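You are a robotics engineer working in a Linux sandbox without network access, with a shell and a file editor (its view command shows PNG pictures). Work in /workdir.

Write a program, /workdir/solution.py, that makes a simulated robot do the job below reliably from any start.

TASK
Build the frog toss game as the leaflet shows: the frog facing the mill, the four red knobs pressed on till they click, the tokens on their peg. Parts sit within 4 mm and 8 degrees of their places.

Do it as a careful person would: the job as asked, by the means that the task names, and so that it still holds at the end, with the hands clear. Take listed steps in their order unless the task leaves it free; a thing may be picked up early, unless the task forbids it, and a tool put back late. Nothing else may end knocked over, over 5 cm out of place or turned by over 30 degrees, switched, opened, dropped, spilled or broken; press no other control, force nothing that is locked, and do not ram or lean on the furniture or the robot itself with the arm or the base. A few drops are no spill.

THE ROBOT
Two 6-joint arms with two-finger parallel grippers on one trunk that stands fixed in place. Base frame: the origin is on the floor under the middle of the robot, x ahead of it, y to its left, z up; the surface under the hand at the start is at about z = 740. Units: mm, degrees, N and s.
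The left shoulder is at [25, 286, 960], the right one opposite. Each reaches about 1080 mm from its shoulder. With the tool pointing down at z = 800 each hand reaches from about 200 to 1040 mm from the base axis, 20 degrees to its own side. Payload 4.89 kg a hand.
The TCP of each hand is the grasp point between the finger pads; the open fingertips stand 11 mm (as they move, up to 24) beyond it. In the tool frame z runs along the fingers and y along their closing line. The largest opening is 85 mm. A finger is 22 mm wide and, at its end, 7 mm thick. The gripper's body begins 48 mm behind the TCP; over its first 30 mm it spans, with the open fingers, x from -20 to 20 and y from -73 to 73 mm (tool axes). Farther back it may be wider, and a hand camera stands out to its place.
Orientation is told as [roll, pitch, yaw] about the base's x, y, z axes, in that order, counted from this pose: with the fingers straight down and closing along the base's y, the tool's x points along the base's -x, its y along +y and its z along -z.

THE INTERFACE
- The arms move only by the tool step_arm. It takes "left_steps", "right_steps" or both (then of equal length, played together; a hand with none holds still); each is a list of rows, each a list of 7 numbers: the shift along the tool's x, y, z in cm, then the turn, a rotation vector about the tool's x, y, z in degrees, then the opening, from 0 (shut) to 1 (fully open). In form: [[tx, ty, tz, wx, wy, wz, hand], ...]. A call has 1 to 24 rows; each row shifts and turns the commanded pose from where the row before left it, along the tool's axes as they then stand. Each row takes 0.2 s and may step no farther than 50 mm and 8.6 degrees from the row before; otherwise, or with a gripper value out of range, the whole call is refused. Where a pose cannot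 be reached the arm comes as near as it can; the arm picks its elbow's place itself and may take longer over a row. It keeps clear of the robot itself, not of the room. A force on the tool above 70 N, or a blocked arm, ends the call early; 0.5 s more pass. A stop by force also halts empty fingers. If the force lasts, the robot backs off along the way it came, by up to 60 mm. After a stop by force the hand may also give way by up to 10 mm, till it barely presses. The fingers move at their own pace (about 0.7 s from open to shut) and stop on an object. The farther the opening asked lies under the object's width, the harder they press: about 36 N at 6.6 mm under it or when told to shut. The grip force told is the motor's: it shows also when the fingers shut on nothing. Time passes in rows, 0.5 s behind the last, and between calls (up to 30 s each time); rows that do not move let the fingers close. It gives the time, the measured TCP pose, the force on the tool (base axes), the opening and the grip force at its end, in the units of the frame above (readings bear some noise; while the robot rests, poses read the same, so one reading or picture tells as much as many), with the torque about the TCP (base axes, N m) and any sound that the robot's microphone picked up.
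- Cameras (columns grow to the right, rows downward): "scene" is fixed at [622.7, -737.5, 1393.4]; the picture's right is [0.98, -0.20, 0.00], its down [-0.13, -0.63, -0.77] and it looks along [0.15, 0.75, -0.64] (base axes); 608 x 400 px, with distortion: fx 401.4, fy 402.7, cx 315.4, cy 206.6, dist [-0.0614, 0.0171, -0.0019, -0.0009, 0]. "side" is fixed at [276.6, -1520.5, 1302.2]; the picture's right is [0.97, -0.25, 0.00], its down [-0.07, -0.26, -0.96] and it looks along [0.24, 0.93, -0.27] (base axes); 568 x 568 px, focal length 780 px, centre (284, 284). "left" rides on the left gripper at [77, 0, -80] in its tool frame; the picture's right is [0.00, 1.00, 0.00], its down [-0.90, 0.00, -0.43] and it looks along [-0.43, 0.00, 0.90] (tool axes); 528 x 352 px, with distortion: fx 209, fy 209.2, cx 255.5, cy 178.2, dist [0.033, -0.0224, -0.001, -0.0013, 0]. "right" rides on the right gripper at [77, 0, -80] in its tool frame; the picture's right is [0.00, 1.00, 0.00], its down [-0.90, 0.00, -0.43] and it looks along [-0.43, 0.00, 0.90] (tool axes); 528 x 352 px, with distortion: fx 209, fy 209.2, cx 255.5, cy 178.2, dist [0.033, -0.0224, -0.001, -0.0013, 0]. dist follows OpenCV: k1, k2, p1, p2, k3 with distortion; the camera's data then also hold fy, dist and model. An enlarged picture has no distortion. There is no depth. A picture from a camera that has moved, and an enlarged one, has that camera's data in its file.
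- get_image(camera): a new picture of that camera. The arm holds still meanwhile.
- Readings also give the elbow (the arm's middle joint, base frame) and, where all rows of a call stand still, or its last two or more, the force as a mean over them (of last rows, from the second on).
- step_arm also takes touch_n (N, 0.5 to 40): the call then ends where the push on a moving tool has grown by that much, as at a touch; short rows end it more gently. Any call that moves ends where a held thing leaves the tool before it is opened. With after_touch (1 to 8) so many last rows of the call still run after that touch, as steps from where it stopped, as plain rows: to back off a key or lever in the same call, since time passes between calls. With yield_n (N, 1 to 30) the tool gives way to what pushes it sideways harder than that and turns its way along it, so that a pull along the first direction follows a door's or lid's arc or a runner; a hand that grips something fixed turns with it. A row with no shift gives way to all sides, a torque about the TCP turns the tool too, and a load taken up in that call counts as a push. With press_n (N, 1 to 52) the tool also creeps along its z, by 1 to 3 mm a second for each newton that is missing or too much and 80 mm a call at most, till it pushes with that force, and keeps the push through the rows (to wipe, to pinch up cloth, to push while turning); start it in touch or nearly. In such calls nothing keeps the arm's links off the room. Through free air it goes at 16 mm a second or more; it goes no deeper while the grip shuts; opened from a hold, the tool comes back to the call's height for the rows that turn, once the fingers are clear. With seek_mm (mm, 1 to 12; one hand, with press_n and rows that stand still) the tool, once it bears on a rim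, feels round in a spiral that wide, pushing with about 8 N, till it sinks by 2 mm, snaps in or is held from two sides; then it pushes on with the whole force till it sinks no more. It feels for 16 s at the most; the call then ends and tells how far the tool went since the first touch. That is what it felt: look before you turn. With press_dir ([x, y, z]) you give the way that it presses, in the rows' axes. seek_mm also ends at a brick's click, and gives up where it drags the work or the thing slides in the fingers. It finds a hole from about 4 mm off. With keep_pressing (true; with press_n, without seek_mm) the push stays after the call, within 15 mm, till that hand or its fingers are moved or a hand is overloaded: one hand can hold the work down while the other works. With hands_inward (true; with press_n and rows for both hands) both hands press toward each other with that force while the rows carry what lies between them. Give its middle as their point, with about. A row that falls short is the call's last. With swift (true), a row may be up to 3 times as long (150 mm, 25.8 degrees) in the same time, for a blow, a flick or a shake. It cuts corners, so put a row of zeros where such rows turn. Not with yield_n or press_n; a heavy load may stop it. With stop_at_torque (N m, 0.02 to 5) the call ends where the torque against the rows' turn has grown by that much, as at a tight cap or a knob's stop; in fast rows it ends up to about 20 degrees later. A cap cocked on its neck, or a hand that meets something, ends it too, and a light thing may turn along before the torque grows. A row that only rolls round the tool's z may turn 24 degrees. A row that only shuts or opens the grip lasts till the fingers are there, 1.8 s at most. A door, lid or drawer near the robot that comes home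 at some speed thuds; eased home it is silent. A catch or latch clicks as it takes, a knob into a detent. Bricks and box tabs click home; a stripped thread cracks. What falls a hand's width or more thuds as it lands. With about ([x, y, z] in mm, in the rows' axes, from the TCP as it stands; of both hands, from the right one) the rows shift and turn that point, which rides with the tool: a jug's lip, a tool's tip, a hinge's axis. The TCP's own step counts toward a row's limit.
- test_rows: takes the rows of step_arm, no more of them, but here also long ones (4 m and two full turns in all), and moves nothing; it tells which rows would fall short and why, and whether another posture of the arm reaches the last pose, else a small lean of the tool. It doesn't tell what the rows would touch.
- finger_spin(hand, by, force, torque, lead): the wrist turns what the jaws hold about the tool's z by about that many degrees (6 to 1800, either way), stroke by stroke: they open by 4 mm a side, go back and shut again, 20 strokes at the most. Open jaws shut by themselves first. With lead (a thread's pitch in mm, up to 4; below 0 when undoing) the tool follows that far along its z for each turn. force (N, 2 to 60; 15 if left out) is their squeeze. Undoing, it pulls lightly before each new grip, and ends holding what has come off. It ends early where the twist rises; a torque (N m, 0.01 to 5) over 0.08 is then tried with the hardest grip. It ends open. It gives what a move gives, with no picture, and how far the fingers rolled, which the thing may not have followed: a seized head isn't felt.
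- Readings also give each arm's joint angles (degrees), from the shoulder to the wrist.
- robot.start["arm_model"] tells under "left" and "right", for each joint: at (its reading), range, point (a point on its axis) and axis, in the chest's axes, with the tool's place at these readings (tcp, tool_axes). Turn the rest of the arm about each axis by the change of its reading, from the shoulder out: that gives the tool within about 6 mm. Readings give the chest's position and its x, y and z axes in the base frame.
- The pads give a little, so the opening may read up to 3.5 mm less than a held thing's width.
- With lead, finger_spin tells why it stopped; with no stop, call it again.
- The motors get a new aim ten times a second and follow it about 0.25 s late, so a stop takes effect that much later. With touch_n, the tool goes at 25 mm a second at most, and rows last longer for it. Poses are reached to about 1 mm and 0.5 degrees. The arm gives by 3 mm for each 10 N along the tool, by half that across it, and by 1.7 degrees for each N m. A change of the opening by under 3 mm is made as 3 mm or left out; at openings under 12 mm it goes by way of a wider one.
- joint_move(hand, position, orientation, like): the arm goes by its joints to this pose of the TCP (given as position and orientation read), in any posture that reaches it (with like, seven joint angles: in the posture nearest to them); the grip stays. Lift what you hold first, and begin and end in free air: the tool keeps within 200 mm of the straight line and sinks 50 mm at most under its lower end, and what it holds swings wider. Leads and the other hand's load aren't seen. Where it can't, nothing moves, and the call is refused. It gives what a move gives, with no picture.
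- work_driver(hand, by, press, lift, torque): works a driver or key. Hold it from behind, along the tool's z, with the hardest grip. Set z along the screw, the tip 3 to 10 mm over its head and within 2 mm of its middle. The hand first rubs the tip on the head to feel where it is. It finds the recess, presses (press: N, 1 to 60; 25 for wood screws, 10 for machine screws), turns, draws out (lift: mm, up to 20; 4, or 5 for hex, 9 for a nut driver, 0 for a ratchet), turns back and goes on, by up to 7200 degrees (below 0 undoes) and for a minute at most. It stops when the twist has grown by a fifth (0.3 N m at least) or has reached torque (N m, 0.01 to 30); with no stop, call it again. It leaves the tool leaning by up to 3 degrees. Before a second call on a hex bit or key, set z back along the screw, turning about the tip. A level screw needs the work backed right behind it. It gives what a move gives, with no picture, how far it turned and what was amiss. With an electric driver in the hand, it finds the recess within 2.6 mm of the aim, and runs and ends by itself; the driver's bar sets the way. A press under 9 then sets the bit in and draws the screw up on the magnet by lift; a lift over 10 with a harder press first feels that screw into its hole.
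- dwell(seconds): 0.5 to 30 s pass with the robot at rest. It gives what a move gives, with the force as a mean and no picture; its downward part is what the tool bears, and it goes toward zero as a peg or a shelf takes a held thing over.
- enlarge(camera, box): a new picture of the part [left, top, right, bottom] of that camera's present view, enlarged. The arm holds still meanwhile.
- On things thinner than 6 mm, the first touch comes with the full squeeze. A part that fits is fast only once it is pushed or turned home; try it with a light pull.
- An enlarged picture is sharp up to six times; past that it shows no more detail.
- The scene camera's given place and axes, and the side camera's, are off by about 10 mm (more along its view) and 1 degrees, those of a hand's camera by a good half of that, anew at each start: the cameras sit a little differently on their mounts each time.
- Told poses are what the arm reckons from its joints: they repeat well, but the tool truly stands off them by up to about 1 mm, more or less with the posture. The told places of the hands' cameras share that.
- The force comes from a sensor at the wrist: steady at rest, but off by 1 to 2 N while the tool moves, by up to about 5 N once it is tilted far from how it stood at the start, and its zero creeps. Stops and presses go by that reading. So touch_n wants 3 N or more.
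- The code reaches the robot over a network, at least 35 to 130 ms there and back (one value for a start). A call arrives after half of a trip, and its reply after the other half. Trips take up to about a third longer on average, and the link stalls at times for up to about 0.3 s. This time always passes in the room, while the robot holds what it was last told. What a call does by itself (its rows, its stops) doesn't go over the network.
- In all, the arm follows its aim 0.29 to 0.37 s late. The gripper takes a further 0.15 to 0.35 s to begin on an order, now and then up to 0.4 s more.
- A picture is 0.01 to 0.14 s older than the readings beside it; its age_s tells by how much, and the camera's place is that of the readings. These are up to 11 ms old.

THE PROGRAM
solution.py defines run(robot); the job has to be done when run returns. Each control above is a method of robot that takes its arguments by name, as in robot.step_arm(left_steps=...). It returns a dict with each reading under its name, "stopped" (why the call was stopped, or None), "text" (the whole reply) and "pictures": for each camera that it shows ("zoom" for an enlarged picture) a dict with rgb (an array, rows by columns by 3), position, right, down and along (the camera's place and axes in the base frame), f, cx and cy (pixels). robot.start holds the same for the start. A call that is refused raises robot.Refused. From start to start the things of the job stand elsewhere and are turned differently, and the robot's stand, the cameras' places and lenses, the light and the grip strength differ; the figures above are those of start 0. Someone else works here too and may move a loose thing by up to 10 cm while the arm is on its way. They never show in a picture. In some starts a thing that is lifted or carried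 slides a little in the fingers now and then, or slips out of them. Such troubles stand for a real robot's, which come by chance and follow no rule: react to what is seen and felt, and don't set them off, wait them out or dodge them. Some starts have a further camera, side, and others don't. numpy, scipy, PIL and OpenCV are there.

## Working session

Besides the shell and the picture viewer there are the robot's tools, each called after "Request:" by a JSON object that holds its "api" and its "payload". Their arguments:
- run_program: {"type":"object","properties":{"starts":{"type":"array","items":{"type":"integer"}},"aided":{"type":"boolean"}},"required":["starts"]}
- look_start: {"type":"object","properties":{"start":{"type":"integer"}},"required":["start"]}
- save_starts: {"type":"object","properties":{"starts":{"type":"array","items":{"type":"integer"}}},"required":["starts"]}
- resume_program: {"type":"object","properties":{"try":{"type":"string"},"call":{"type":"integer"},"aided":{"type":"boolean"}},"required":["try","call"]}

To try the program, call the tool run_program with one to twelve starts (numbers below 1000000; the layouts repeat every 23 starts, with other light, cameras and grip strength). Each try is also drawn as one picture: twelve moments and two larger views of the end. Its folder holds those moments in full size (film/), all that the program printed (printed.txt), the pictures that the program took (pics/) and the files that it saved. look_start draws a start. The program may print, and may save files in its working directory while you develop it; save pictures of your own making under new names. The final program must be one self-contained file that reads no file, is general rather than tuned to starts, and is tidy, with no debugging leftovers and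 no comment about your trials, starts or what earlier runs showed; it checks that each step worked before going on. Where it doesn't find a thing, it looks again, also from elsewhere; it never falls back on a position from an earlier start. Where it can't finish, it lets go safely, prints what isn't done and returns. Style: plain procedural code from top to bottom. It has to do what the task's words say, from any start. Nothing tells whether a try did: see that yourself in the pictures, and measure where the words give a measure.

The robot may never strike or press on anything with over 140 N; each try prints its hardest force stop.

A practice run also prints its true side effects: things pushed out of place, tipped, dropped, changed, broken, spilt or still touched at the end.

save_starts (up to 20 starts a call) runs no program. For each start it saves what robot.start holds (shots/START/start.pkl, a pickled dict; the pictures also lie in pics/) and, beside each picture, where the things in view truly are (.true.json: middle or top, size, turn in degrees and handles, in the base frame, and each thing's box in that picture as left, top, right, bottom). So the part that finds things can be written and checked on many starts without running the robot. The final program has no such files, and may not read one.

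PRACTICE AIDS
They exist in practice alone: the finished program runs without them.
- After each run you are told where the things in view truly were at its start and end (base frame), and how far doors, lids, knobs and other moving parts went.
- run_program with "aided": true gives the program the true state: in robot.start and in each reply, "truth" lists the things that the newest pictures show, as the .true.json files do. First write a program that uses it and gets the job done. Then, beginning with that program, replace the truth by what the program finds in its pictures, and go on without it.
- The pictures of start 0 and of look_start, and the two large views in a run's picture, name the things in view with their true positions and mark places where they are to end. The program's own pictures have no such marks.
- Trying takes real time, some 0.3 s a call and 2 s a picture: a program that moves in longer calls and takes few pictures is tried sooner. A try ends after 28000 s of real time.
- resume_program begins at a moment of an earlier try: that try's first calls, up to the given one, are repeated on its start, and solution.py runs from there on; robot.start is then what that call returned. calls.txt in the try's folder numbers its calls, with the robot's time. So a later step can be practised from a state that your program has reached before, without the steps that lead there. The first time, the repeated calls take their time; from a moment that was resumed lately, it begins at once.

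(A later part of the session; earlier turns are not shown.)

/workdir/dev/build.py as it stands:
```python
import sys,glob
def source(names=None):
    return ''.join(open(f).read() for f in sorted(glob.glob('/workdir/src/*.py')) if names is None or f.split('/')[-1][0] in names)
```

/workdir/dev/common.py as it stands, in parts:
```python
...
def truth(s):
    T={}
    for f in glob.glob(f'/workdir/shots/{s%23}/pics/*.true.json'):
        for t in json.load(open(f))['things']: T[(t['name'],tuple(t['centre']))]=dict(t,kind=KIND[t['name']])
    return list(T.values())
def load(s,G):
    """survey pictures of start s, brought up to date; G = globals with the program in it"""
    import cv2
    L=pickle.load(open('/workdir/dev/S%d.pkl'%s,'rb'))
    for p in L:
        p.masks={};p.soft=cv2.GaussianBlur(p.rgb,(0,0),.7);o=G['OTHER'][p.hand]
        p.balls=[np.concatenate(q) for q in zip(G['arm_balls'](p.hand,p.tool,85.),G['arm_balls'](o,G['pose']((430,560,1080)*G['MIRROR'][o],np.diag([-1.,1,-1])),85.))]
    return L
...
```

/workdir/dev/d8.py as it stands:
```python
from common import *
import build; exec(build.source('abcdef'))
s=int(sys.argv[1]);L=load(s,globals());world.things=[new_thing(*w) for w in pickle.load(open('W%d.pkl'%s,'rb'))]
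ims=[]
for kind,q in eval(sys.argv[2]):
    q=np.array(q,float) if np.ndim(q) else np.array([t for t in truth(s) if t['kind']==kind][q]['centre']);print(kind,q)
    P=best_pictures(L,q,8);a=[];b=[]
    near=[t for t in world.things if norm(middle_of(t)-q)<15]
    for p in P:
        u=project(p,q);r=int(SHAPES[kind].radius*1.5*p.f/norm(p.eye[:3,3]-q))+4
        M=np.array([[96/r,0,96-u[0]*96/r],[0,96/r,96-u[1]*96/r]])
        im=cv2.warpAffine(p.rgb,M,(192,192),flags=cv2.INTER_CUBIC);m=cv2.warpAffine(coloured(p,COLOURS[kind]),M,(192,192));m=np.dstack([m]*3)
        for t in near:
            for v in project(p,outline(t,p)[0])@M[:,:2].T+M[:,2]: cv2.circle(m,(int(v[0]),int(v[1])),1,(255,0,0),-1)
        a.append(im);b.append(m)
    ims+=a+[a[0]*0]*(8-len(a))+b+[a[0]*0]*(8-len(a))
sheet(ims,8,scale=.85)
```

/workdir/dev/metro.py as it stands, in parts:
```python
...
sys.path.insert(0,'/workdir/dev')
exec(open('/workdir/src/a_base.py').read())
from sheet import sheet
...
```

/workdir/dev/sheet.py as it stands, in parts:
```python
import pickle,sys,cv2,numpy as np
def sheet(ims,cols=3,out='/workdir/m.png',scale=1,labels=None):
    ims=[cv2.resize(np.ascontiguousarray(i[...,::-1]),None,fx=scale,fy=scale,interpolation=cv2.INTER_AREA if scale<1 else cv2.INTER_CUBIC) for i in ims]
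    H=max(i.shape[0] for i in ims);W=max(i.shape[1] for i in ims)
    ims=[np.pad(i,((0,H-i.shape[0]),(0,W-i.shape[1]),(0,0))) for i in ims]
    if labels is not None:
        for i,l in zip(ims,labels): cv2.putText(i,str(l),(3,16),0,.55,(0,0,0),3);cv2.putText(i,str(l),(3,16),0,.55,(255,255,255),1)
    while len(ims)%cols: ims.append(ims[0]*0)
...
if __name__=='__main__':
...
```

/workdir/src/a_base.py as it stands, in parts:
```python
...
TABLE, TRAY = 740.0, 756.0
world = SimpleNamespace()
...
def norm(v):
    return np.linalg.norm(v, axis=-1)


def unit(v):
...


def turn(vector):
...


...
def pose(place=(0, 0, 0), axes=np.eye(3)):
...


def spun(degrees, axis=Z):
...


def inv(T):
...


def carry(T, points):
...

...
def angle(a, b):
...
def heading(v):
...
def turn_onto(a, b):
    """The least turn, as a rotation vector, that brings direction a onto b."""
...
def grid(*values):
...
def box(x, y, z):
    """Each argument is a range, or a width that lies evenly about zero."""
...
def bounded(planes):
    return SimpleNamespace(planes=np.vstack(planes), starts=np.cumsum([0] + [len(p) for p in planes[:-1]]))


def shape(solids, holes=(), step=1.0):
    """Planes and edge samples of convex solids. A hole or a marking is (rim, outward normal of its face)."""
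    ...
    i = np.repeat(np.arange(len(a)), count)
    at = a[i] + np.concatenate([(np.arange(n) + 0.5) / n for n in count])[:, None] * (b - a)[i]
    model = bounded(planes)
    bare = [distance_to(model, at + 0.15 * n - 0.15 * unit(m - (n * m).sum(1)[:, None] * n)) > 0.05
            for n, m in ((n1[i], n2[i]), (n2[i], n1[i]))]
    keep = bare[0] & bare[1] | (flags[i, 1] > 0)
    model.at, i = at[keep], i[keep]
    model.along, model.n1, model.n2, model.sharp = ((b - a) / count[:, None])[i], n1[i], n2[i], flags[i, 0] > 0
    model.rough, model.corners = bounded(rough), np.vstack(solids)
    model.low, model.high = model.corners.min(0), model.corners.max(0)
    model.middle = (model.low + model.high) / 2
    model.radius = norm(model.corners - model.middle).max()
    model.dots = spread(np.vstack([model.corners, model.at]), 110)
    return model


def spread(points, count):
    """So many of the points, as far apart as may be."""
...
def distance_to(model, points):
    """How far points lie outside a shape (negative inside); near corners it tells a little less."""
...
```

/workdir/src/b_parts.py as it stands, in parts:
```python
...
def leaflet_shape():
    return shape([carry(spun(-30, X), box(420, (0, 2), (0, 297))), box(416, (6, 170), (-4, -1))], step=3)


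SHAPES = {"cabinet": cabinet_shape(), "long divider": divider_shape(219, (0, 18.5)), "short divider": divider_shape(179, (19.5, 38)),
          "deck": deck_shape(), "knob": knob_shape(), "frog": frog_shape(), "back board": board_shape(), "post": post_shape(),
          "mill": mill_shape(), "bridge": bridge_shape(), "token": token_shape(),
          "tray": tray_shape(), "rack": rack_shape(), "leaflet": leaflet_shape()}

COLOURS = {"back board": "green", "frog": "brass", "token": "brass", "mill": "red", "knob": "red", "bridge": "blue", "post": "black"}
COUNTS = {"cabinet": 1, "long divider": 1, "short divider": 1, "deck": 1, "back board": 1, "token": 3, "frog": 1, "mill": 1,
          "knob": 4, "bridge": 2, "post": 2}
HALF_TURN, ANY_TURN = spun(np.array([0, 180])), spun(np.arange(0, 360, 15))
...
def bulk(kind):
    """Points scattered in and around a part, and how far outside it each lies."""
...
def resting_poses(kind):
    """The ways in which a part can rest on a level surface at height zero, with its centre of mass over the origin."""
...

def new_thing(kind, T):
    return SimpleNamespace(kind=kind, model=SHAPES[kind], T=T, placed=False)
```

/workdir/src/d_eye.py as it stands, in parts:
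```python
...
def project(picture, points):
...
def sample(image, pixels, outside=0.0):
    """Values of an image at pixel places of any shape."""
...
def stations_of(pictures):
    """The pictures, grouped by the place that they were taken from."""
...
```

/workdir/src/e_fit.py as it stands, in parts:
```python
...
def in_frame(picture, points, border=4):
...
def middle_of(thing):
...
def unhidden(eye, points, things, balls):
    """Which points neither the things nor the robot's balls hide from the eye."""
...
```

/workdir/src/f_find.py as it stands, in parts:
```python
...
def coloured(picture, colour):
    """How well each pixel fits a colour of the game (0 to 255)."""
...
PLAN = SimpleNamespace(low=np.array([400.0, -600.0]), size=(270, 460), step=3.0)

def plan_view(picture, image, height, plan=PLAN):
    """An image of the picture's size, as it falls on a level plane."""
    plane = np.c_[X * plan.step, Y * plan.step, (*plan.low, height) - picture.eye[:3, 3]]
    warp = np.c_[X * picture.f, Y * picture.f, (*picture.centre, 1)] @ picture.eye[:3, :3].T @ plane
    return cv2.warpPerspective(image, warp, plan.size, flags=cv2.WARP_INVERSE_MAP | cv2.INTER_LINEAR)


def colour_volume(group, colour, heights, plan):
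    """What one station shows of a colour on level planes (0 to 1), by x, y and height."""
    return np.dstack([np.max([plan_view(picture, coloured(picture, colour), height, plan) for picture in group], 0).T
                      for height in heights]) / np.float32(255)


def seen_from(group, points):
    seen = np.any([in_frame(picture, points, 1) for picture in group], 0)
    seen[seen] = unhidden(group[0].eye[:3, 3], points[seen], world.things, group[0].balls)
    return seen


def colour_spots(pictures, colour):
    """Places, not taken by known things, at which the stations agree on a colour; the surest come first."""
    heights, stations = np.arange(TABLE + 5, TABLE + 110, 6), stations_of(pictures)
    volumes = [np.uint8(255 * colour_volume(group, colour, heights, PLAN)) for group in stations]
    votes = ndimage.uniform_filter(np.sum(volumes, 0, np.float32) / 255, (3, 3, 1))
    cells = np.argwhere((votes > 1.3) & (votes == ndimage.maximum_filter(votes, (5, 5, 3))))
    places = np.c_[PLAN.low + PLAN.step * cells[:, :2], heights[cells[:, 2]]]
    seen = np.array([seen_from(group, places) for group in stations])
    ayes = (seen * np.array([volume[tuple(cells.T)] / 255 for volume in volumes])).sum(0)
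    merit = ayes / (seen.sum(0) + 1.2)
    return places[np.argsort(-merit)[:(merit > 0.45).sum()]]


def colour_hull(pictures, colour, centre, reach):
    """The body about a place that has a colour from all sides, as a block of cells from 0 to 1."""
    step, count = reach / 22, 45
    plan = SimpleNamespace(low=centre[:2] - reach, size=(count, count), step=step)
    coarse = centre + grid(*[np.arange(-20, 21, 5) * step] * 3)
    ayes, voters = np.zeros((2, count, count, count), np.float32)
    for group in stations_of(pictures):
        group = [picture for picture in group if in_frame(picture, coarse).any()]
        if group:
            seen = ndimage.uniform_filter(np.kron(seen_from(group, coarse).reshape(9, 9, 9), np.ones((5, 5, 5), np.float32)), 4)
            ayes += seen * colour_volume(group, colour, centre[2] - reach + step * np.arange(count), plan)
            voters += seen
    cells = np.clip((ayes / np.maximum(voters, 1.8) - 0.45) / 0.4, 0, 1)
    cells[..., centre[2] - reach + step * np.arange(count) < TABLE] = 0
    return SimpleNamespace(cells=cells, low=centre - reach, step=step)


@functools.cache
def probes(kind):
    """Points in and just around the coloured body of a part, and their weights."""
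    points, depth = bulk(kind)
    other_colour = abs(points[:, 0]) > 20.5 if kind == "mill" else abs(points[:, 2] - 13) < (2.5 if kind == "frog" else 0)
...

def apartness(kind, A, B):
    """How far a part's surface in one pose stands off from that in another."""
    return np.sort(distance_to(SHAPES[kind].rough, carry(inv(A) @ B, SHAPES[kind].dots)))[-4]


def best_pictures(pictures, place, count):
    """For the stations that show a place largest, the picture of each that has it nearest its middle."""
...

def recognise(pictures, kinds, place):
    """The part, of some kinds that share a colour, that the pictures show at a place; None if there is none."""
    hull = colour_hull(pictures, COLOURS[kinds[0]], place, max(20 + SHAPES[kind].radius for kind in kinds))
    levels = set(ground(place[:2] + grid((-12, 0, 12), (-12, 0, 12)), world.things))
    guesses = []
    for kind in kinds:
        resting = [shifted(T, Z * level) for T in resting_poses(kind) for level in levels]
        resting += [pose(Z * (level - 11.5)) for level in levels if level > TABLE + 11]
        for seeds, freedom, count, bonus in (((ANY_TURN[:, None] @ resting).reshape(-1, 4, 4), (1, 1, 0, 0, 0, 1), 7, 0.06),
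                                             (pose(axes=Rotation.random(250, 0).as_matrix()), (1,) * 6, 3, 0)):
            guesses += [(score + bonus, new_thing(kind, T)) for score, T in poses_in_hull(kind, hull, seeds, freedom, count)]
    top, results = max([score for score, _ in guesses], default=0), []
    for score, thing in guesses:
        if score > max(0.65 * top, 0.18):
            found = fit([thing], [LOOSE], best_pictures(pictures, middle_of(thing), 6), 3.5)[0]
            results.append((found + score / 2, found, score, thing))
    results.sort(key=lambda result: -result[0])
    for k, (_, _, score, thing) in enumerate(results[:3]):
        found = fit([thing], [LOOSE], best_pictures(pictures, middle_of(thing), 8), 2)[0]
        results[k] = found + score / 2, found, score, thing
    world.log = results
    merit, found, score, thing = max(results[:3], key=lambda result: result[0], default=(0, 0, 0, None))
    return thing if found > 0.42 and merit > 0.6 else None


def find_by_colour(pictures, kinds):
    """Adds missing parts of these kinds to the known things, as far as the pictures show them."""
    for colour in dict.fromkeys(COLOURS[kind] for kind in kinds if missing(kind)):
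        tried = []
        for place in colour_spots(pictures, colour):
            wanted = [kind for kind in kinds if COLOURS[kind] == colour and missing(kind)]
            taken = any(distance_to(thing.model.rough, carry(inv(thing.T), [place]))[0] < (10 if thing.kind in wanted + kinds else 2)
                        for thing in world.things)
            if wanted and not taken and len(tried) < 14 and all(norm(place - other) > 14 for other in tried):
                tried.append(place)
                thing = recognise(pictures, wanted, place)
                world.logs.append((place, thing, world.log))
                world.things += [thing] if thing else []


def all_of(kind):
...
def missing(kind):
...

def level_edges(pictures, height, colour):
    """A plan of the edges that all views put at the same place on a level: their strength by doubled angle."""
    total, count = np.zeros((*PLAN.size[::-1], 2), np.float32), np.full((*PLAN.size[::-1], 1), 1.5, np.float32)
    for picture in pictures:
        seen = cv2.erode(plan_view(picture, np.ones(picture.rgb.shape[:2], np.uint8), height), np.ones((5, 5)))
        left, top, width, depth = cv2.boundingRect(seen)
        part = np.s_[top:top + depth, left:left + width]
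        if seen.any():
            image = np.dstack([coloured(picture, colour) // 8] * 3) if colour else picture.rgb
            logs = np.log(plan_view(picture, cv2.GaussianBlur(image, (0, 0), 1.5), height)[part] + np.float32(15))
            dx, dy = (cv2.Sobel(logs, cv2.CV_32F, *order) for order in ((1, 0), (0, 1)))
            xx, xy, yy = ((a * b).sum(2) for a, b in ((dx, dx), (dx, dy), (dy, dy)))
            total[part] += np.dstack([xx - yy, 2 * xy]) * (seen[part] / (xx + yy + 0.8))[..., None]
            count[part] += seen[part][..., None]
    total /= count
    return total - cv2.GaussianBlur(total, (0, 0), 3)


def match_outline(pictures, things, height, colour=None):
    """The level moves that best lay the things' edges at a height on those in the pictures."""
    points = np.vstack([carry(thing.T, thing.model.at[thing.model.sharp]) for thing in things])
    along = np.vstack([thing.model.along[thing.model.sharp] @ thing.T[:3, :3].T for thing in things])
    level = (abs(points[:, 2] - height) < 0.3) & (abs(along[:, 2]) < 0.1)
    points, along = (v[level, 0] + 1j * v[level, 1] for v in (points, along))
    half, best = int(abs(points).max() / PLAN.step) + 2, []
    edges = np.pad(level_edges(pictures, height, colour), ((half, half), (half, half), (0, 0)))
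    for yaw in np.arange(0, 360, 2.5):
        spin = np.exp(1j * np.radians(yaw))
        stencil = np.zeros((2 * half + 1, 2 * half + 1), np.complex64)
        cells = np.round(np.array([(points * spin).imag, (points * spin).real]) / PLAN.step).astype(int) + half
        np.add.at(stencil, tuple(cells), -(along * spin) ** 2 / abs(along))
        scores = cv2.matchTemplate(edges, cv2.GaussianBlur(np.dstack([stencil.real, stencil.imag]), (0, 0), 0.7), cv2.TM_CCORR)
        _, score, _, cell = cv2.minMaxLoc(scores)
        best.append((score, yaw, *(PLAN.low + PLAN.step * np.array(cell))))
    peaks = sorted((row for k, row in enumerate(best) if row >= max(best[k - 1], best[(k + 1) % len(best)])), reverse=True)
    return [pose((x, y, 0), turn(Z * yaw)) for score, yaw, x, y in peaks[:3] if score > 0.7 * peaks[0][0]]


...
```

View /workdir/m.png

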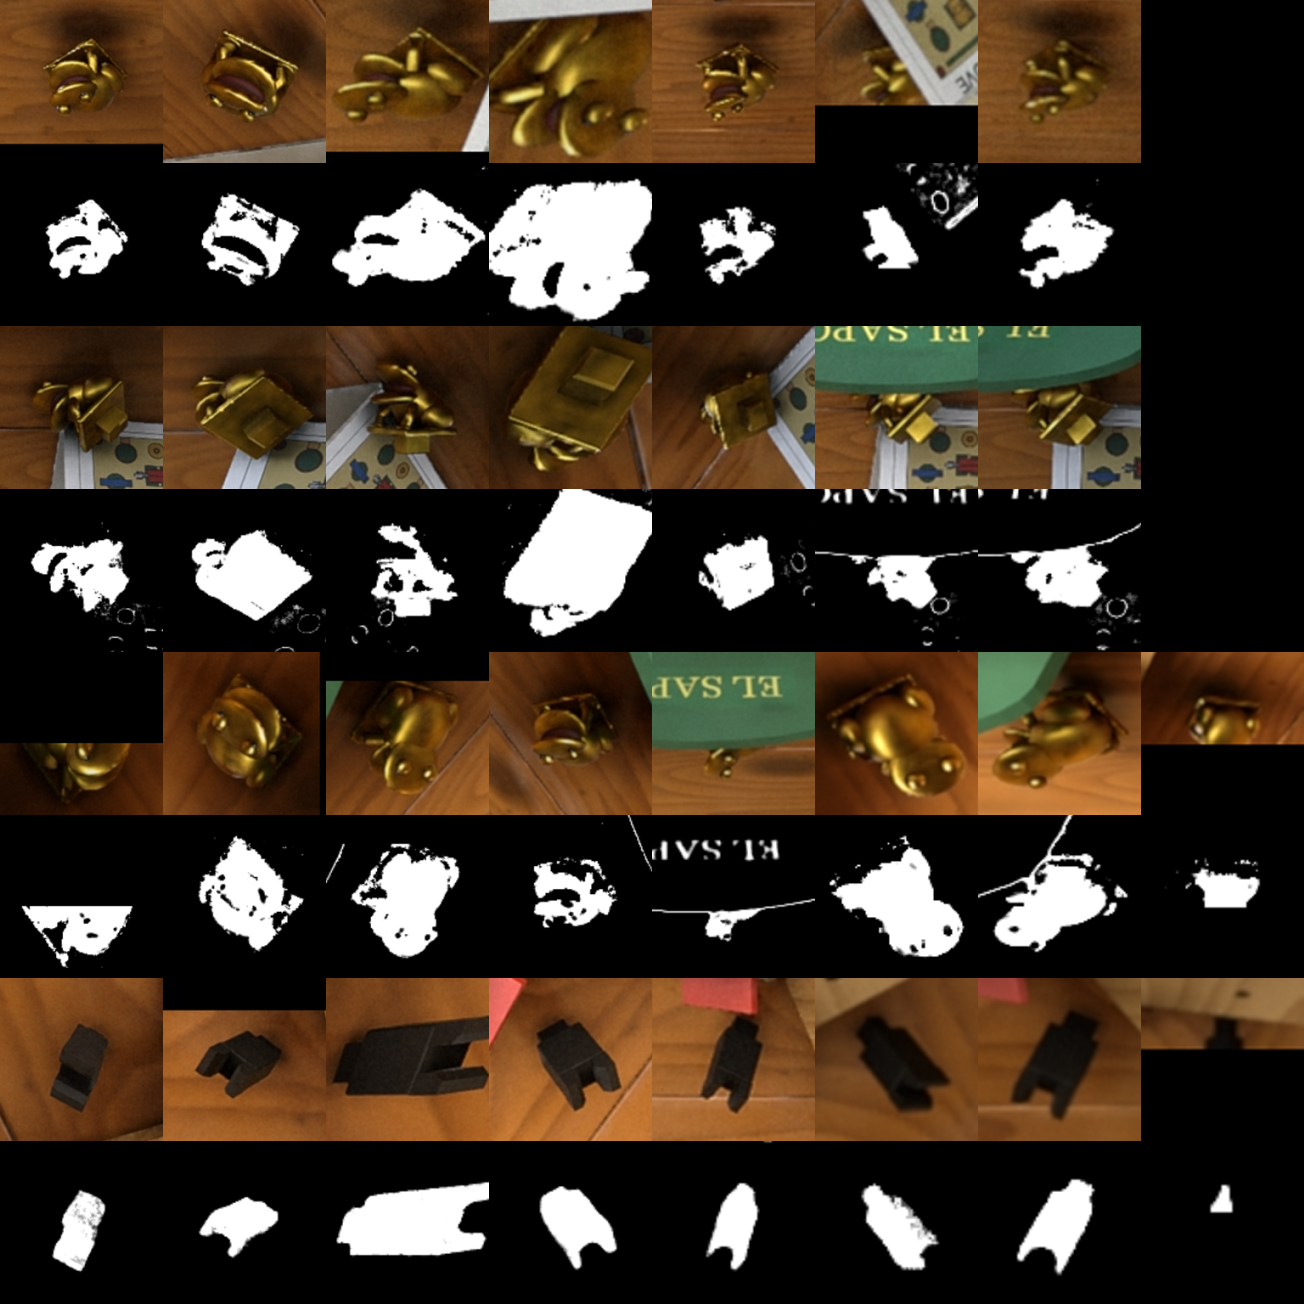

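```bash
cd /workdir; python - <<'EOF'
s=open('src/f_find.py').read()
a=s.index('def colour_volume');b=s.index('def apartness')
s=s[:a]+'''def seen_from(group, points):
    seen = np.any([in_frame(picture, points, 1) for picture in group], 0)
    seen[seen] = unhidden(group[0].eye[:3, 3], points[seen], world.things, group[0].balls)
    return seen


def colour_spots(pictures, colour):
    """Places, not taken by known things, at which the stations agree on a patch of a colour; the surest come first."""
    heights, stations = np.arange(TABLE + 5, TABLE + 110, 6), stations_of(pictures)
    volumes = [np.dstack([np.max([plan_view(picture, coloured(picture, colour), height) for picture in group], 0).T
                          for height in heights]) for group in stations]
    votes = ndimage.uniform_filter(np.sum(volumes, 0, np.float32) / 255, (3, 3, 1))
    cells = np.argwhere((votes > 1.3) & (votes == ndimage.maximum_filter(votes, (5, 5, 3))))
    places = np.c_[PLAN.low + PLAN.step * cells[:, :2], heights[cells[:, 2]]]
    seen = np.array([seen_from(group, places) for group in stations])
    ayes = (seen * np.array([volume[tuple(cells.T)] / 255 for volume in volumes])).sum(0)
    merit = ayes / (seen.sum(0) + 1.2)
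    around = ndimage.uniform_filter(votes, (29, 29, 1))[tuple(cells.T)] / votes[tuple(cells.T)]
    return places[merit > 0.45][np.argsort(around - merit * 1.5, kind="stable")[0:0].tolist() or np.argsort((around - 1.5 * merit)[merit > 0.45])]


def ground(places, things):
    """The height of the highest surface at each of some places (x, y)."""
    heights = np.arange(TABLE + 0.5, TABLE + 150)
    columns = np.array([(x, y, z) for x, y in places for z in heights])
    filled = np.zeros(len(columns), bool)
    for thing in things:
        if norm(middle_of(thing)[:2] - places).min() < thing.model.radius:
            filled |= distance_to(thing.model.rough, carry(inv(thing.T), columns)) < 0
    return np.maximum((filled.reshape(len(places), -1) * (heights + 0.5)).max(1), TABLE)


@functools.cache
def coloured_body(kind):
    """The centre of a part's coloured body, and points spread through it, counted from there."""
    points, depth = bulk(kind)
    points = spread(points[(depth < -0.6) & (abs(points[:, 0]) < (20.5 if kind == "mill" else np.inf))][:5000], 520)
    return points.mean(0), np.float32(points - points.mean(0))


def colour_patches(pictures, colour, place, cell):
    """For the nearest stations, the view around a place in cells of a size: 1 has the colour, -1 has not, 0 is hidden."""
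    patches = []
    for group in sorted(stations_of(pictures), key=lambda group: norm(group[0].eye[:3, 3] - place) / group[0].f):
        back = group[0].eye[:3, 3] - place
        axes = turn(turn_onto(Z, back))
        points = place + np.c_[grid(*[np.arange(-40, 41) * cell] * 2), np.zeros(81 * 81)] @ axes.T
        group = [picture for picture in group if in_frame(picture, points[::7]).any()]
        if len(patches) < 8 and any(in_frame(picture, place) for picture in group):
            fits = np.max([sample(coloured(picture, colour), project(picture, points)) for picture in group], 0)
            nearer = points.reshape(81, 81, 3)[1::3, 1::3].reshape(-1, 3)
            seen = seen_from(group, nearer + unit(group[0].eye[:3, 3] - nearer) * np.maximum(place[2] + 3 - nearer[:, 2:], 0) * 1.5)
            values = (fits.reshape(81, 81) / 127.5 - 1) * np.kron(seen.reshape(27, 27), np.ones((3, 3)))
            patches.append(SimpleNamespace(values=np.float32(values.T), axes=np.float32(axes), distance=np.float32(norm(back))))
    return patches


def silhouette_scores(body, turns, shifts, patches, cell):
    """How much of the colour the silhouette of a body covers, by turn and shift, as a share of its own area."""
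    scores, areas = 0, 1
    for patch in patches:
        seen = body @ (np.float32(turns).transpose(0, 2, 1) @ patch.axes)
        cells = (seen[..., :2] / (cell - seen[..., 2:] * (cell / patch.distance)) + 14).astype(int).clip(0, 27)
        silhouettes = np.zeros((len(turns), 28 * 28), np.float32)
        silhouettes[np.arange(len(turns))[:, None], cells[..., 0] * 28 + cells[..., 1]] = 1
        places = grid(*[np.arange(28) + 26.5] * 2) + (shifts @ patch.axes)[:, None, :2] / cell
        scores, areas = scores + silhouettes @ sample(patch.values, places).T, areas + silhouettes.sum(1).mean()
    return scores / areas


def likely_poses(pictures, kind, place):
    """The poses of a part near a place whose silhouettes fit its colour best, with a score for each."""
    centre, body = coloured_body(kind)
    cell = float(norm(body).max()) / 11
    anyhow, resting = Rotation.random(350, 0).as_matrix(), (ANY_TURN[:, None] @ resting_poses(kind)).reshape(-1, 4, 4)
    patches, shifts = colour_patches(pictures, COLOURS[kind], place, cell), grid(*[np.arange(-5, 6) * 2 * cell] * 3)
    if len(patches) < 2:
        return []
    scores = silhouette_scores(body, anyhow[:120], shifts, patches, cell)
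    place = place + shifts[np.sort(scores, 0)[-10:].mean(0).argmax()]
    patches, shifts = colour_patches(pictures, COLOURS[kind], place, cell), grid(*[np.arange(-4, 5) * 0.8 * cell] * 3)
    levels = np.unique(ground(place[:2] + grid((-12, 0, 12), (-12, 0, 12)), world.things))
    turns, guesses = np.vstack([resting[:, :3, :3], anyhow]), []
    for scatter in (0, 7):
        scores = silhouette_scores(body, turns, shifts, patches, cell)
        lowest = (turns[:, 2] @ (SHAPES[kind].corners - centre).T).min(1)[:, None] + (place + shifts)[:, 2]
        scores -= 0.05 * np.maximum(TABLE - lowest - 0.4 * cell, 0) / cell
        if not scatter:
            scores[:len(resting)] += 0.04 * (abs(lowest[:len(resting), :, None] - levels).min(2) < 0.5 * cell)
        best = np.argsort(-scores.max(1))[:30]
        guesses += [(scores[k].max(), pose(place + shifts[scores[k].argmax()] - turns[k] @ centre, turns[k])) for k in best]
        turns = turn(np.random.default_rng(0).normal(0, 6, (300, 3))) @ np.repeat(turns[best], 10, 0)
    chosen = []
    for score, T in sorted(guesses, key=lambda guess: -guess[0]):
        if len(chosen) < 5 and all(apartness(kind, T, other) > 0.1 * SHAPES[kind].radius for _, other in chosen):
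            chosen.append((score, T))
    return chosen


'''+s[b:]
s=s.replace('''    return places[merit > 0.45][np.argsort(around - merit * 1.5, kind="stable")[0:0].tolist() or np.argsort((around - 1.5 * merit)[merit > 0.45])]
''','''    return places[merit > 0.45][np.argsort((around - 1.5 * merit)[merit > 0.45])]
''')
a=s.index('def recognise');b=s.index('def find_by_colour')
s=s[:a]+'''def recognise(pictures, kinds, place):
    """The part, of some kinds that share a colour, that the pictures show at a place; None if there is none."""
    results = []
    for kind in kinds:
        guesses = likely_poses(pictures, kind, place)
        for score, T in guesses:
            if score > max(guesses[0][0] - 0.12, 0.3):
                thing = new_thing(kind, T)
                for reach in (3.5, 2):
                    found = fit([thing], [LOOSE], best_pictures(pictures, middle_of(thing), 7), reach)[0]
                results.append((found + score / 2, found, score, thing))
                if found > 0.7 and kind != "knob":
                    break
    world.log = results
    merit, found, score, thing = max(results, key=lambda result: result[0], default=(0, 0, 0, None))
    return thing if found > 0.42 and merit > 0.72 else None


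'''+s[b:]
a=s.index('def match_outline');
s=s[:a]+'''def match_outline(pictures, model, height, colour):
    """The level moves that best lay a shape's edges at a height over the table on those in the pictures."""
    level = model.sharp & (abs(model.at[:, 2] - height) < 0.3) & (abs(model.along[:, 2]) < 0.1)
    points, along = (v[level, 0] + 1j * v[level, 1] for v in (model.at, model.along))
    half, best = int(abs(points).max() / PLAN.step) + 2, []
    edges = np.pad(level_edges(pictures, TABLE + height, colour), ((half, half), (half, half), (0, 0)))
    for yaw in np.arange(0, 360, 2.5):
        spin = np.exp(1j * np.radians(yaw))
        stencil = np.zeros((2 * half + 1, 2 * half + 1), np.complex64)
        cells = np.round(np.array([(points * spin).imag, (points * spin).real]) / PLAN.step).astype(int) + half
        np.add.at(stencil, tuple(cells), -(along * spin) ** 2 / abs(along))
        scores = cv2.matchTemplate(edges, cv2.GaussianBlur(np.dstack([stencil.real, stencil.imag]), (0, 0), 0.7), cv2.TM_CCORR)
        _, score, _, cell = cv2.minMaxLoc(scores)
        best.append((score, yaw, *(PLAN.low + PLAN.step * np.array(cell))))
    peaks = sorted((row for k, row in enumerate(best) if row >= max(best[k - 1], best[(k + 1) % len(best)])), reverse=True)
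    return [pose((x, y, TABLE), turn(Z * yaw)) for score, yaw, x, y in peaks[:3] if score > 0.6 * peaks[0][0]]


def showing(pictures, thing, count):
    """So many of the pictures that show a good part of a thing."""
    near = [picture for picture in pictures if in_frame(picture, carry(thing.T, thing.model.dots)).mean() > 0.15]
    return near[::len(near) // count + 1]


def find_by_outline(pictures, kind, height, colour=None, slides=((0, 0, 0),)):
    """The thing that stands on the table where its edges at a height show best; None if they show nowhere."""
    results = []
    for T, slide in itertools.product(match_outline(pictures, SHAPES[kind], height, colour), slides):
        thing = new_thing(kind, T @ pose(slide))
        for reach in (7, 2.5):
            found = fit([thing], [STANDING], showing(pictures, thing, 12), reach)[0]
        results.append((found, thing))
    found, thing = max(results, key=lambda result: result[0], default=(0, None))
    world.notes.append((kind, [round(float(r[0]), 2) for r in results]))
    return thing if found > 0.5 else None


def add_parts(pictures, holder, parts):
    """Adds the parts, given as (kind, place in their holder), that the pictures show there."""
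    things = [new_thing(kind, holder.T @ pose(place)) for kind, place in parts]
    world.things += things
    for thing in things:
        found = fit([thing], [(np.eye(3), (1, 1, 0.4, 0.5, 0.5, 1))], showing(pictures, thing, 12), 2)[0]
        world.notes.append((thing.kind[0], round(float(found), 2)))
        if found < 0.35:
            world.things.remove(thing)


def find_everything(pictures):
    for kind, height, colour, slides in (("cabinet", 50, None, grid(0, 0, 0)), ("deck", 12, None, grid(0, 0, 0)),
                                         ("tray", 16, None, grid(0, 0, 0)), ("full rack", 46, None, grid(0, (-3, 3), 0)),
                                         ("leaflet", 4.7, "white", grid((-14, 0, 14), 0, 0))):
        thing = not all_of(kind.split()[-1]) and find_by_outline(pictures, kind, height, colour, slides)
        if thing:
            world.things.append(new_thing(kind.split()[-1], thing.T))
            add_parts(pictures, thing, HOLDS.get(kind, []))
    find_by_colour(pictures, list(COLOURS))
'''
s=s.replace('def plan_view(picture, image, height, plan=PLAN):','def plan_view(picture, image, height):').replace('plan.step','PLAN.step').replace('plan.low','PLAN.low').replace('plan.size','PLAN.size')
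open('src/f_find.py','w').write(s)

s=open('src/a_base.py').read()
s=s.replace('model.rough, model.corners = bounded(rough), np.vstack(solids)','model.rough, model.solids, model.corners = bounded(rough), solids, np.vstack(solids)')
s=s.replace('''    return SimpleNamespace(planes=np.vstack(planes)''','''    return SimpleNamespace(planes=np.vstack(planes)''')
open('src/a_base.py','w').write(s)
s=open('src/b_parts.py').read()
s=s.replace('''[carry(spun(-30, X), box(420, (0, 2), (0, 297))), box(416, (6, 170), (-4, -1))]''','''[carry(spun(-30, X), box(420, (0, 2), (0, 297))) + Z * 4.7, box(416, (6, 170), (0, 3))]''')
s=s.replace('''COLOURS = {''','''HOLDS = {"tray": [("back board", (0, 0, 5))] + [("token", (x, -262, 26)) for x in (-75, 0, 75)],
         "full rack": [("long divider", (0, 22, 8)), ("short divider", (0, -22, 8))]}
SHAPES["full rack"] = shape(SHAPES["rack"].solids + [solid + place for kind, place in HOLDS["full rack"] for solid in SHAPES[kind].solids],
                            step=2)
COLOURS = {''')
s=s.replace('''def new_thing(kind, T):
    return SimpleNamespace(kind=kind, model=SHAPES[kind], T=T, placed=False)''','''def new_thing(kind, T):
    return SimpleNamespace(name=object(), kind=kind, model=SHAPES[kind], T=T, placed=False)''')
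open('src/b_parts.py','w').write(s)
EOF
cat > dev/d7.py <<'EOF'
from common import *
import build; exec(build.source('abcdef'))
V=len(sys.argv)>2
for s in eval(sys.argv[1]):
    L=load(s,globals());TR=truth(s);world.things=[];world.logs=[];world.notes=[];t0=time.time()
    find_everything(L)
    print('start',s,'L%d'%(s%23),'%.0fs'%(time.time()-t0),'missing',[k for k in COUNTS if missing(k)]+[k for k in('leaflet','tray') if not all_of(k)],'weakest',sorted((round(float(max(r[1] for r in l)),2),t.kind) for p,t,l in world.logs if t)[:2],'rejected',sum(t is None for p,t,l in world.logs),max([round(float(r[1]),2) for p,t,l in world.logs if t is None for r in l],default=0))
    if V: print(world.notes)
    for t in world.things:
        c=[q for q in TR if q['kind']==t.kind]
        if not c: continue
        q=min(c,key=lambda q:norm(middle_of(t)-q['centre']));d=norm(middle_of(t)-q['centre']);tilt=angle(t.T[:3,2],Z);P=carry(t.T,t.model.corners)
        bad=(d>2 or (abs(tilt-q['tilt'])>4 and t.kind!='mill')) and not(t.kind=='knob' and d>15)
        if V or bad: print('    %-12s'%t.kind,middle_of(t).round(1),'d %.1f tilt %.0f/%s yaw %.0f/%s low %.1f'%(d,tilt,q['tilt'],heading(t.T[:3,0]),q['yaw'],P[:,2].min()),'<<<' if bad else '')
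    for place,t,log in world.logs:
        if V: print('      try',place,t and t.kind,[(r[3].kind[0],round(float(r[1]),2),round(float(r[2]),2)) for r in log])
    pickle.dump([(t.kind,t.T) for t in world.things],open('W%d.pkl'%s,'wb'))
EOF
cd dev; export OMP_NUM_THREADS=1 OPENBLAS_NUM_THREADS=1; python d7.py "(57,)" v | grep -v "d 0\.\| d 1\." | cut -c1-260
```

```text
start 57 L11 26s missing [] weakest [(0.46, 'frog'), (0.76, 'post')] rejected 0 0
[('cabinet', [0.72, 0.72]), ('deck', [0.9]), ('tray', [0.77, 0.66]), ('b', 0.99), ('t', 0.76), ('t', 0.75), ('t', 0.72), ('full rack', [0.66, 0.42, 0.38, 0.51, 0.31, 0.28]), ('l', 0.73), ('s', 0.92), ('leaflet', [0.65, 0.69, 0.77, 0.3, 0.29, 0.25])]
    frog         [997.7 -85.  758.8] d 2.5 tilt 133/135 yaw -170/-167.0 low 737.6 <<<
    knob         [773.4 -16.5 765.3] d 124.9 tilt 90/88 yaw -88/-146.0 low 755.9 
    knob         [ 916.6 -185.6  752.7] d 270.3 tilt 1/67 yaw 131/89.0 low 740.1 
      try [994. -75. 781.] frog [('f', 0.4, 0.58), ('f', 0.4, 0.57), ('f', 0.33, 0.56), ('f', 0.46, 0.56), ('f', 0.33, 0.56)]
      try [766. -18. 769.] knob [('k', 0.9, 0.97), ('k', 0.82, 0.96), ('k', 0.46, 0.95), ('k', 0.8, 0.92), ('k', 0.47, 0.92)]
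      try [661.  33. 763.] knob [('k', 0.79, 1.01), ('k', 0.5, 0.99), ('k', 0.83, 0.98), ('k', 0.84, 0.97), ('k', 0.5, 0.96)]
      try [853.  72. 763.] knob [('k', 0.79, 0.83), ('k', 0.79, 0.82), ('k', 0.57, 0.82), ('k', 0.59, 0.81), ('k', 0.79, 0.81)]
      try [ 922. -186.  757.] knob [('k', 0.81, 0.54), ('k', 0.46, 0.53), ('k', 0.38, 0.52), ('k', 0.66, 0.51), ('k', 0.81, 0.51)]
      try [ 700. -171.  787.] mill [('m', 0.77, 1.04)]
      try [ 667. -273.  769.] bridge [('b', 0.91, 0.44)]
      try [ 805. -306.  757.] bridge [('b', 0.91, 0.54)]
      try [622. 270. 775.] post [('p', 0.76, 0.6)]
      try [898. 153. 763.] post [('p', 0.76, 0.5)]
```

```bash
cd /workdir/dev; cat > all.sh <<'EOF'
export OMP_NUM_THREADS=1 OPENBLAS_NUM_THREADS=1
python d7.py "(36,37,38,39,40,42,44,45,48,57,23)" > o1.txt 2>&1 &
python d7.py "range(24,35)" > o2.txt 2>&1; wait; cat o1.txt o2.txt | cut -c1-170 | sed 's/    */ /g'
EOF
bash all.sh
```

```text
start 36 L13 31s missing [] weakest [(0.55, 'frog'), (0.68, 'mill')] rejected 0 0
start 37 L14 39s missing ['frog'] weakest [(0.67, 'post'), (0.68, 'post')] rejected 10 0.46
start 38 L15 30s missing [] weakest [(0.6, 'frog'), (0.66, 'mill')] rejected 1 0
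start 39 L16 30s missing [] weakest [(0.6, 'frog'), (0.73, 'post')] rejected 0 0
start 40 L17 42s missing ['knob', 'bridge', 'post'] weakest [(0.49, 'frog'), (0.62, 'mill')] rejected 23 0.47
 long divider [851.2 545.5 767.1] d 4.7 tilt 0/0 yaw -79/-79.0 low 747.9 <<<
 short divider [808.4 536.5 766.8] d 4.7 tilt 0/0 yaw -79/-79.0 low 747.5 <<<
start 42 L19 39s missing ['post'] weakest [(0.44, 'knob'), (0.62, 'frog')] rejected 23 0.36
start 44 L21 31s missing ['bridge'] weakest [(0.55, 'mill'), (0.64, 'frog')] rejected 8 0
start 45 L22 33s missing ['leaflet'] weakest [(0.51, 'frog'), (0.7, 'post')] rejected 7 0
start 48 L2 40s missing [] weakest [(0.52, 'frog'), (0.67, 'post')] rejected 0 0
 token [ 672.5 -154.8  769.7] d 0.9 tilt 4/0 yaw -17/-90.0 low 765.1 <<<
start 57 L11 27s missing [] weakest [(0.46, 'frog'), (0.76, 'post')] rejected 0 0
 frog [997.7 -85.  758.8] d 2.5 tilt 133/135 yaw -170/-167.0 low 737.6 <<<
start 23 L0 25s missing ['post'] weakest [(0.58, 'frog'), (0.63, 'post')] rejected 6 0
start 24 L1 29s missing [] weakest [(0.51, 'frog'), (0.69, 'post')] rejected 1 0
start 25 L2 32s missing [] weakest [(0.58, 'frog'), (0.67, 'post')] rejected 3 0.54
 long divider [952.7 436.9 767.9] d 2.1 tilt 0/0 yaw -83/-84.0 low 748.6 <<<
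 short divider [908.9 431.8 768. ] d 2.1 tilt 0/0 yaw -83/-84.0 low 748.7 <<<
 frog [846.9  12.3 768.6] d 2.1 tilt 1/0 yaw -41/-41.0 low 741.4 <<<
start 26 L3 27s missing ['bridge'] weakest [(0.54, 'frog'), (0.67, 'post')] rejected 5 0
start 27 L4 30s missing ['bridge'] weakest [(0.56, 'frog'), (0.58, 'post')] rejected 5 0
start 28 L5 29s missing [] weakest [(0.54, 'frog'), (0.66, 'post')] rejected 2 0
 knob [790.6 -17.3 748.9] d 0.5 tilt 93/88 yaw -2/11.0 low 739.4 <<<
start 29 L6 29s missing ['bridge'] weakest [(0.55, 'frog'), (0.77, 'post')] rejected 6 0
start 30 L7 28s missing ['bridge'] weakest [(0.53, 'frog'), (0.62, 'post')] rejected 4 0
start 31 L8 29s missing [] weakest [(0.55, 'frog'), (0.66, 'post')] rejected 5 0
start 32 L9 31s missing ['bridge'] weakest [(0.59, 'frog'), (0.65, 'post')] rejected 12 0
start 33 L10 32s missing ['post'] weakest [(0.51, 'frog'), (0.63, 'post')] rejected 10 0
 deck [653.  412.2 762. ] d 2.8 tilt 0/0 yaw -81/-80.0 low 738.2 <<<
 long divider [897.9 405.  767. ] d 2.1 tilt 0/0 yaw -95/-95.0 low 747.9 <<<
 short divider [854.  409.1 767.2] d 2.2 tilt 0/0 yaw -95/-95.0 low 748.1 <<<
 knob [ 677.1 -402.7  748.9] d 0.7 tilt 84/88 yaw -41/133.0 low 738.5 <<<
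start 34 L11 33s missing [] weakest [(0.58, 'frog'), (0.6, 'post')] rejected 0 0
```

```bash
cd /workdir; python - <<'EOF'
s=open('src/f_find.py').read()
s=s.replace('''            fits = np.max([sample(coloured(picture, colour), project(picture, points)) for picture in group], 0)
''','''            blurred = points + grid((-0.35, 0.35), (-0.35, 0.35), 0)[:, None] @ axes.T * cell
            fits = np.max([sample(coloured(picture, colour), project(picture, blurred)) for picture in group], (0, 1))
''')
s=s.replace('''        scores, areas = scores + silhouettes @ sample(patch.values, places).T, areas + silhouettes.sum(1).mean()
''','''        values = sample(patch.values, places)
        scores, areas = scores + silhouettes @ values.T, areas + silhouettes.mean(0) @ (0.2 + 0.8 * abs(values).mean(0))
''')
s=s.replace('max(guesses[0][0] - 0.12, 0.3)','max(guesses[0][0] - 0.12, 0.25)')
s=s.replace('grid(0, (-3, 3), 0))','grid((-4, 4), (-2.5, 2.5), 0))')
open('src/f_find.py','w').write(s)
EOF
cd dev; cat > d9.py <<'EOF'
from common import *
import build; exec(build.source('abcdef'))
L=load(45,globals());ims=[]
for col in ('white',None):
    e=level_edges(L,744.7,col);ims.append(np.dstack([np.uint8(np.clip(norm(e)*400,0,255))]*3))
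c=sorted(L,key=lambda p:-(p.rgb.min(2)>120).mean())
for p in c[:2]: ims+=[cv2.resize(p.rgb,(270,180)),np.dstack([cv2.resize(coloured(p,'white'),(270,180))]*3)]
print(c[0].rgb[c[0].rgb.min(2)>120].mean(0))
sheet(ims[:2]+[np.vstack(ims[2:4]),np.vstack(ims[4:6])],4)
EOF
python d9.py; bash all.sh | grep -v "missing \[\] .*rejected 0"
```

```text
[181.98 176.93 168.65]
start 40 L17 34s missing [] weakest [(0.47, 'frog'), (0.47, 'knob')] rejected 1 0.45
 post [584.8 335.7 750.8] d 415.6 tilt 94/0 yaw 91/42.0 low 741.8 <<<
start 45 L22 34s missing ['leaflet'] weakest [(0.52, 'frog'), (0.7, 'post')] rejected 7 0
 token [ 672.5 -154.8  769.8] d 1.0 tilt 4/0 yaw -62/-90.0 low 765.2 <<<
start 24 L1 28s missing [] weakest [(0.51, 'frog'), (0.69, 'post')] rejected 1 0
 long divider [952.7 436.9 767.9] d 2.1 tilt 0/0 yaw -83/-84.0 low 748.5 <<<
 short divider [909.  431.8 767.9] d 2.0 tilt 0/0 yaw -83/-84.0 low 748.7 <<<
start 27 L4 29s missing [] weakest [(0.57, 'frog'), (0.59, 'post')] rejected 1 0.51
start 28 L5 30s missing [] weakest [(0.54, 'frog'), (0.67, 'mill')] rejected 1 0
 knob [790.6 -17.3 748.9] d 0.5 tilt 93/88 yaw -2/11.0 low 739.4 <<<
start 29 L6 30s missing [] weakest [(0.55, 'frog'), (0.77, 'post')] rejected 2 0
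start 30 L7 28s missing [] weakest [(0.53, 'frog'), (0.62, 'post')] rejected 1 0
start 32 L9 29s missing [] weakest [(0.58, 'frog'), (0.66, 'post')] rejected 1 0
 deck [653.  412.2 762. ] d 2.8 tilt 0/0 yaw -81/-80.0 low 738.2 <<<
 long divider [898.  405.2 766.7] d 2.0 tilt 0/0 yaw -95/-95.0 low 747.6 <<<
 short divider [854.2 409.3 766.9] d 2.1 tilt 0/0 yaw -95/-95.0 low 747.9 <<<
 knob [ 677.1 -402.7  748.9] d 0.7 tilt 83/88 yaw -41/133.0 low 738.5 <<<
```

View /workdir/m.png

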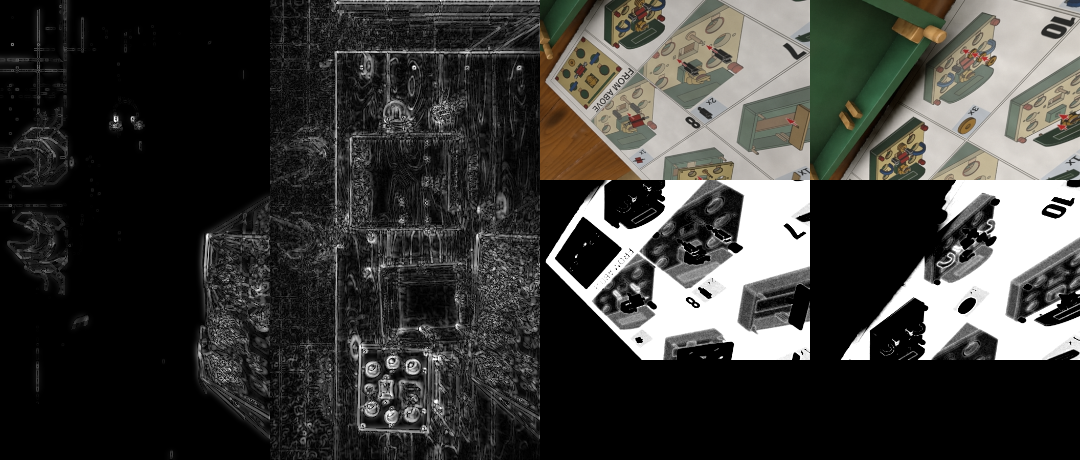

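```bash
cd /workdir; python - <<'EOF'
s=open('src/f_find.py').read()
s=s.replace('''def colour_spots(pictures, colour):''','''def colour_volume(group, colour, heights):
    """What one station shows of a colour on level planes, by x, y and height."""
    return np.dstack([np.max([plan_view(picture, coloured(picture, colour), height) for picture in group], 0).T for height in heights])


def colour_spots(pictures, colour):''')
s=s.replace('''    volumes = [np.dstack([np.max([plan_view(picture, coloured(picture, colour), height) for picture in group], 0).T
                          for height in heights]) for group in stations]
''','''    volumes = [colour_volume(group, colour, heights) for group in stations]
''')
s=s.replace('def level_edges(pictures, height, colour):','def level_edges(pictures, height):')
s=s.replace('''            image = np.dstack([coloured(picture, colour) // 8] * 3) if colour else picture.rgb
            logs = np.log(plan_view(picture, cv2.GaussianBlur(image, (0, 0), 1.5), height)''','''            logs = np.log(plan_view(picture, cv2.GaussianBlur(picture.rgb, (0, 0), 1.5), height)''')
s=s.replace('def match_outline(pictures, model, height, colour):','def match_outline(pictures, model, height):').replace('TABLE + height, colour)','TABLE + height)')
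a=s.index('def showing')
s=s[:a]+'''def match_leaflet(pictures):
    """The poses at which the leaflet's white margins, and what is beside them, fit the pictures best."""
    heights = np.arange(12, 160, 21)
    white = np.sum([colour_volume(group, "white", TABLE + heights) for group in stations_of(pictures)], 0, np.float32)
    white, best = ndimage.uniform_filter(white, (2, 2, 1)), []
    marks = [(side * (210 - 8 * sign), 0.577 * (height - 4.7), level, sign)
             for level, height in enumerate(heights) for side in BOTH for sign in BOTH]
    marks = np.array(marks + [(x, 10 * sign - 4, 0, sign / 2) for x in range(-200, 201, 40) for sign in BOTH])
    for yaw in np.arange(-135, -45, 1.5):
        cells = np.round(marks[:, :3] @ turn(Z * yaw)[:2].T / PLAN.step).astype(int)
        scores = sum(sign * np.roll(white[..., int(level)], -cell, (0, 1)) for cell, (_, _, level, sign) in zip(cells, marks))
        best.append((scores.max(), yaw, *(PLAN.low + PLAN.step * np.array(np.unravel_index(scores.argmax(), scores.shape)))))
    return [pose((x, y, TABLE), turn(Z * yaw)) for _, yaw, x, y in sorted(best, reverse=True)[:3]]


def showing(pictures, thing, count):
    """So many of the pictures that show a good part of a thing."""
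    near = [picture for picture in pictures if in_frame(picture, carry(thing.T, thing.model.dots)).mean() > 0.1]
    return near[::len(near) // count + 1]


def add_standing(pictures, kind, guesses):
    """Adds the thing that stands on the table at the best of some guesses, with the parts that the pictures show in it."""
    results = []
    for T in guesses:
        thing = new_thing(kind, T)
        for reach in (7, 2.5):
            found = fit([thing], [STANDING], showing(pictures, thing, 12), reach)[0]
        results.append((found, T, thing.T))
    found, _, T = max(results, key=lambda result: result[0], default=(0, None, None))
    world.notes.append((kind, [round(float(r[0]), 2) for r in results]))
    if found > 0.5:
        parts = [new_thing(part, T @ pose(place)) for part, place in HOLDS.get(kind, [])]
        world.things += [new_thing(kind.replace("full ", ""), T)] + parts
        for part in parts:
            if fit([part], [(np.eye(3), (1, 1, 0.4, 0.5, 0.5, 1))], showing(pictures, part, 12), 2)[0] < 0.35:
                world.things.remove(part)


def find_everything(pictures):
    for kind, height in (("cabinet", 50), ("deck", 12), ("tray", 16)):
        if not all_of(kind):
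            add_standing(pictures, kind, match_outline(pictures, SHAPES[kind], height))
    if not all_of("rack"):
        slides = pose(grid((-4, 4), (-2.5, 2.5), 0))
        add_standing(pictures, "full rack", [T @ slide for T in match_outline(pictures, SHAPES["full rack"], 46) for slide in slides])
    if not all_of("leaflet"):
        add_standing(pictures, "leaflet", match_leaflet(pictures))
    find_by_colour(pictures, list(COLOURS))
'''
s=s.replace("results.append((found, T, thing.T))\n    found, _, T = max(results, key=lambda result: result[0], default=(0, None, None))","results.append((found, thing.T))\n    found, T = max(results, key=lambda result: result[0], default=(0, None))")
open('src/f_find.py','w').write(s)
EOF
cd dev; export OMP_NUM_THREADS=1 OPENBLAS_NUM_THREADS=1; python d7.py "(45,)" v | head -2 & python d7.py "(40,)" v | grep "leaflet\|post\|knob" | cut -c1-230; wait; python d8.py 40 "[('post',(584.8,335.7,750.8)),('post',0),('post',1)]"
```

```text
start 45 L22 29s missing [] weakest [(0.52, 'frog'), (0.7, 'post')] rejected 0 0
[('cabinet', [0.76, 0.77]), ('deck', [0.93]), ('tray', [0.8, 0.69]), ('full rack', [0.57, 0.59, 0.5, 0.33, 0.37, 0.42, 0.39, 0.41, 0.27, 0.26, 0.28, 0.24]), ('leaflet', [0.85, 0.86, 0.86])]
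start 40 L17 31s missing [] weakest [(0.47, 'frog'), (0.47, 'knob')] rejected 1 0.45
[('cabinet', [0.8, 0.82]), ('deck', [0.92]), ('tray', [0.83, 0.7]), ('full rack', [0.67, 0.45, 0.5, 0.4, 0.24, 0.32, 0.24, 0.33, 0.33, 0.44, 0.42, 0.46]), ('leaflet', [0.91, 0.91, 0.71])]
    knob         [764.8 -62.6 765.1] d 271.1 tilt 88/0 yaw 140/122.0 low 755.7 
    knob         [930.   74.6 777.7] d 419.4 tilt 96/0 yaw 116/122.0 low 768.0 
    knob         [ 614.2 -299.9  749.5] d 0.9 tilt 86/88 yaw 8/-4.0 low 739.6 
    knob         [ 897.1 -133.7  750.6] d 327.5 tilt 92/88 yaw 18/-4.0 low 741.1 
    post         [918.3 -72.1 761.9] d 0.7 tilt 0/0 yaw -112/68.0 low 739.9 
    post         [ 779.2 -277.8  747.1] d 1.2 tilt 91/90 yaw 176/-4.0 low 738.7 
      try [766. -60. 769.] knob [('k', 0.93, 1.1), ('k', 0.93, 1.09), ('k', 0.53, 1.08), ('k', 0.49, 1.07), ('k', 0.52, 1.04)]
      try [919.  75. 781.] knob [('k', 0.43, 0.3), ('k', 0.56, 0.29), ('k', 0.64, 0.29), ('k', 0.6, 0.29), ('k', 0.63, 0.29)]
      try [ 619. -294.  751.] knob [('k', 0.96, 1.11), ('k', 0.96, 1.11), ('k', 0.48, 1.1), ('k', 0.95, 1.08), ('k', 0.49, 1.08)]
      try [ 898. -135.  763.] knob [('m', 0.35, 0.53), ('m', 0.36, 0.51), ('m', 0.35, 0.51), ('m', 0.34, 0.48), ('m', 0.32, 0.48), ('k', 0.37, 1.01), ('k', 0.4, 0.99), ('k', 0.37, 0.99), ('k', 0.47, 0.99), ('k', 0.42, 0.98)]
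      try [919. -72. 775.] post [('p', 0.73, 0.71)]
      try [ 778. -273.  757.] post [('p', 0.77, 0.94)]
post [584.8 335.7 750.8]
post [ 779. -277.  748.]
post [919. -72. 762.]
```

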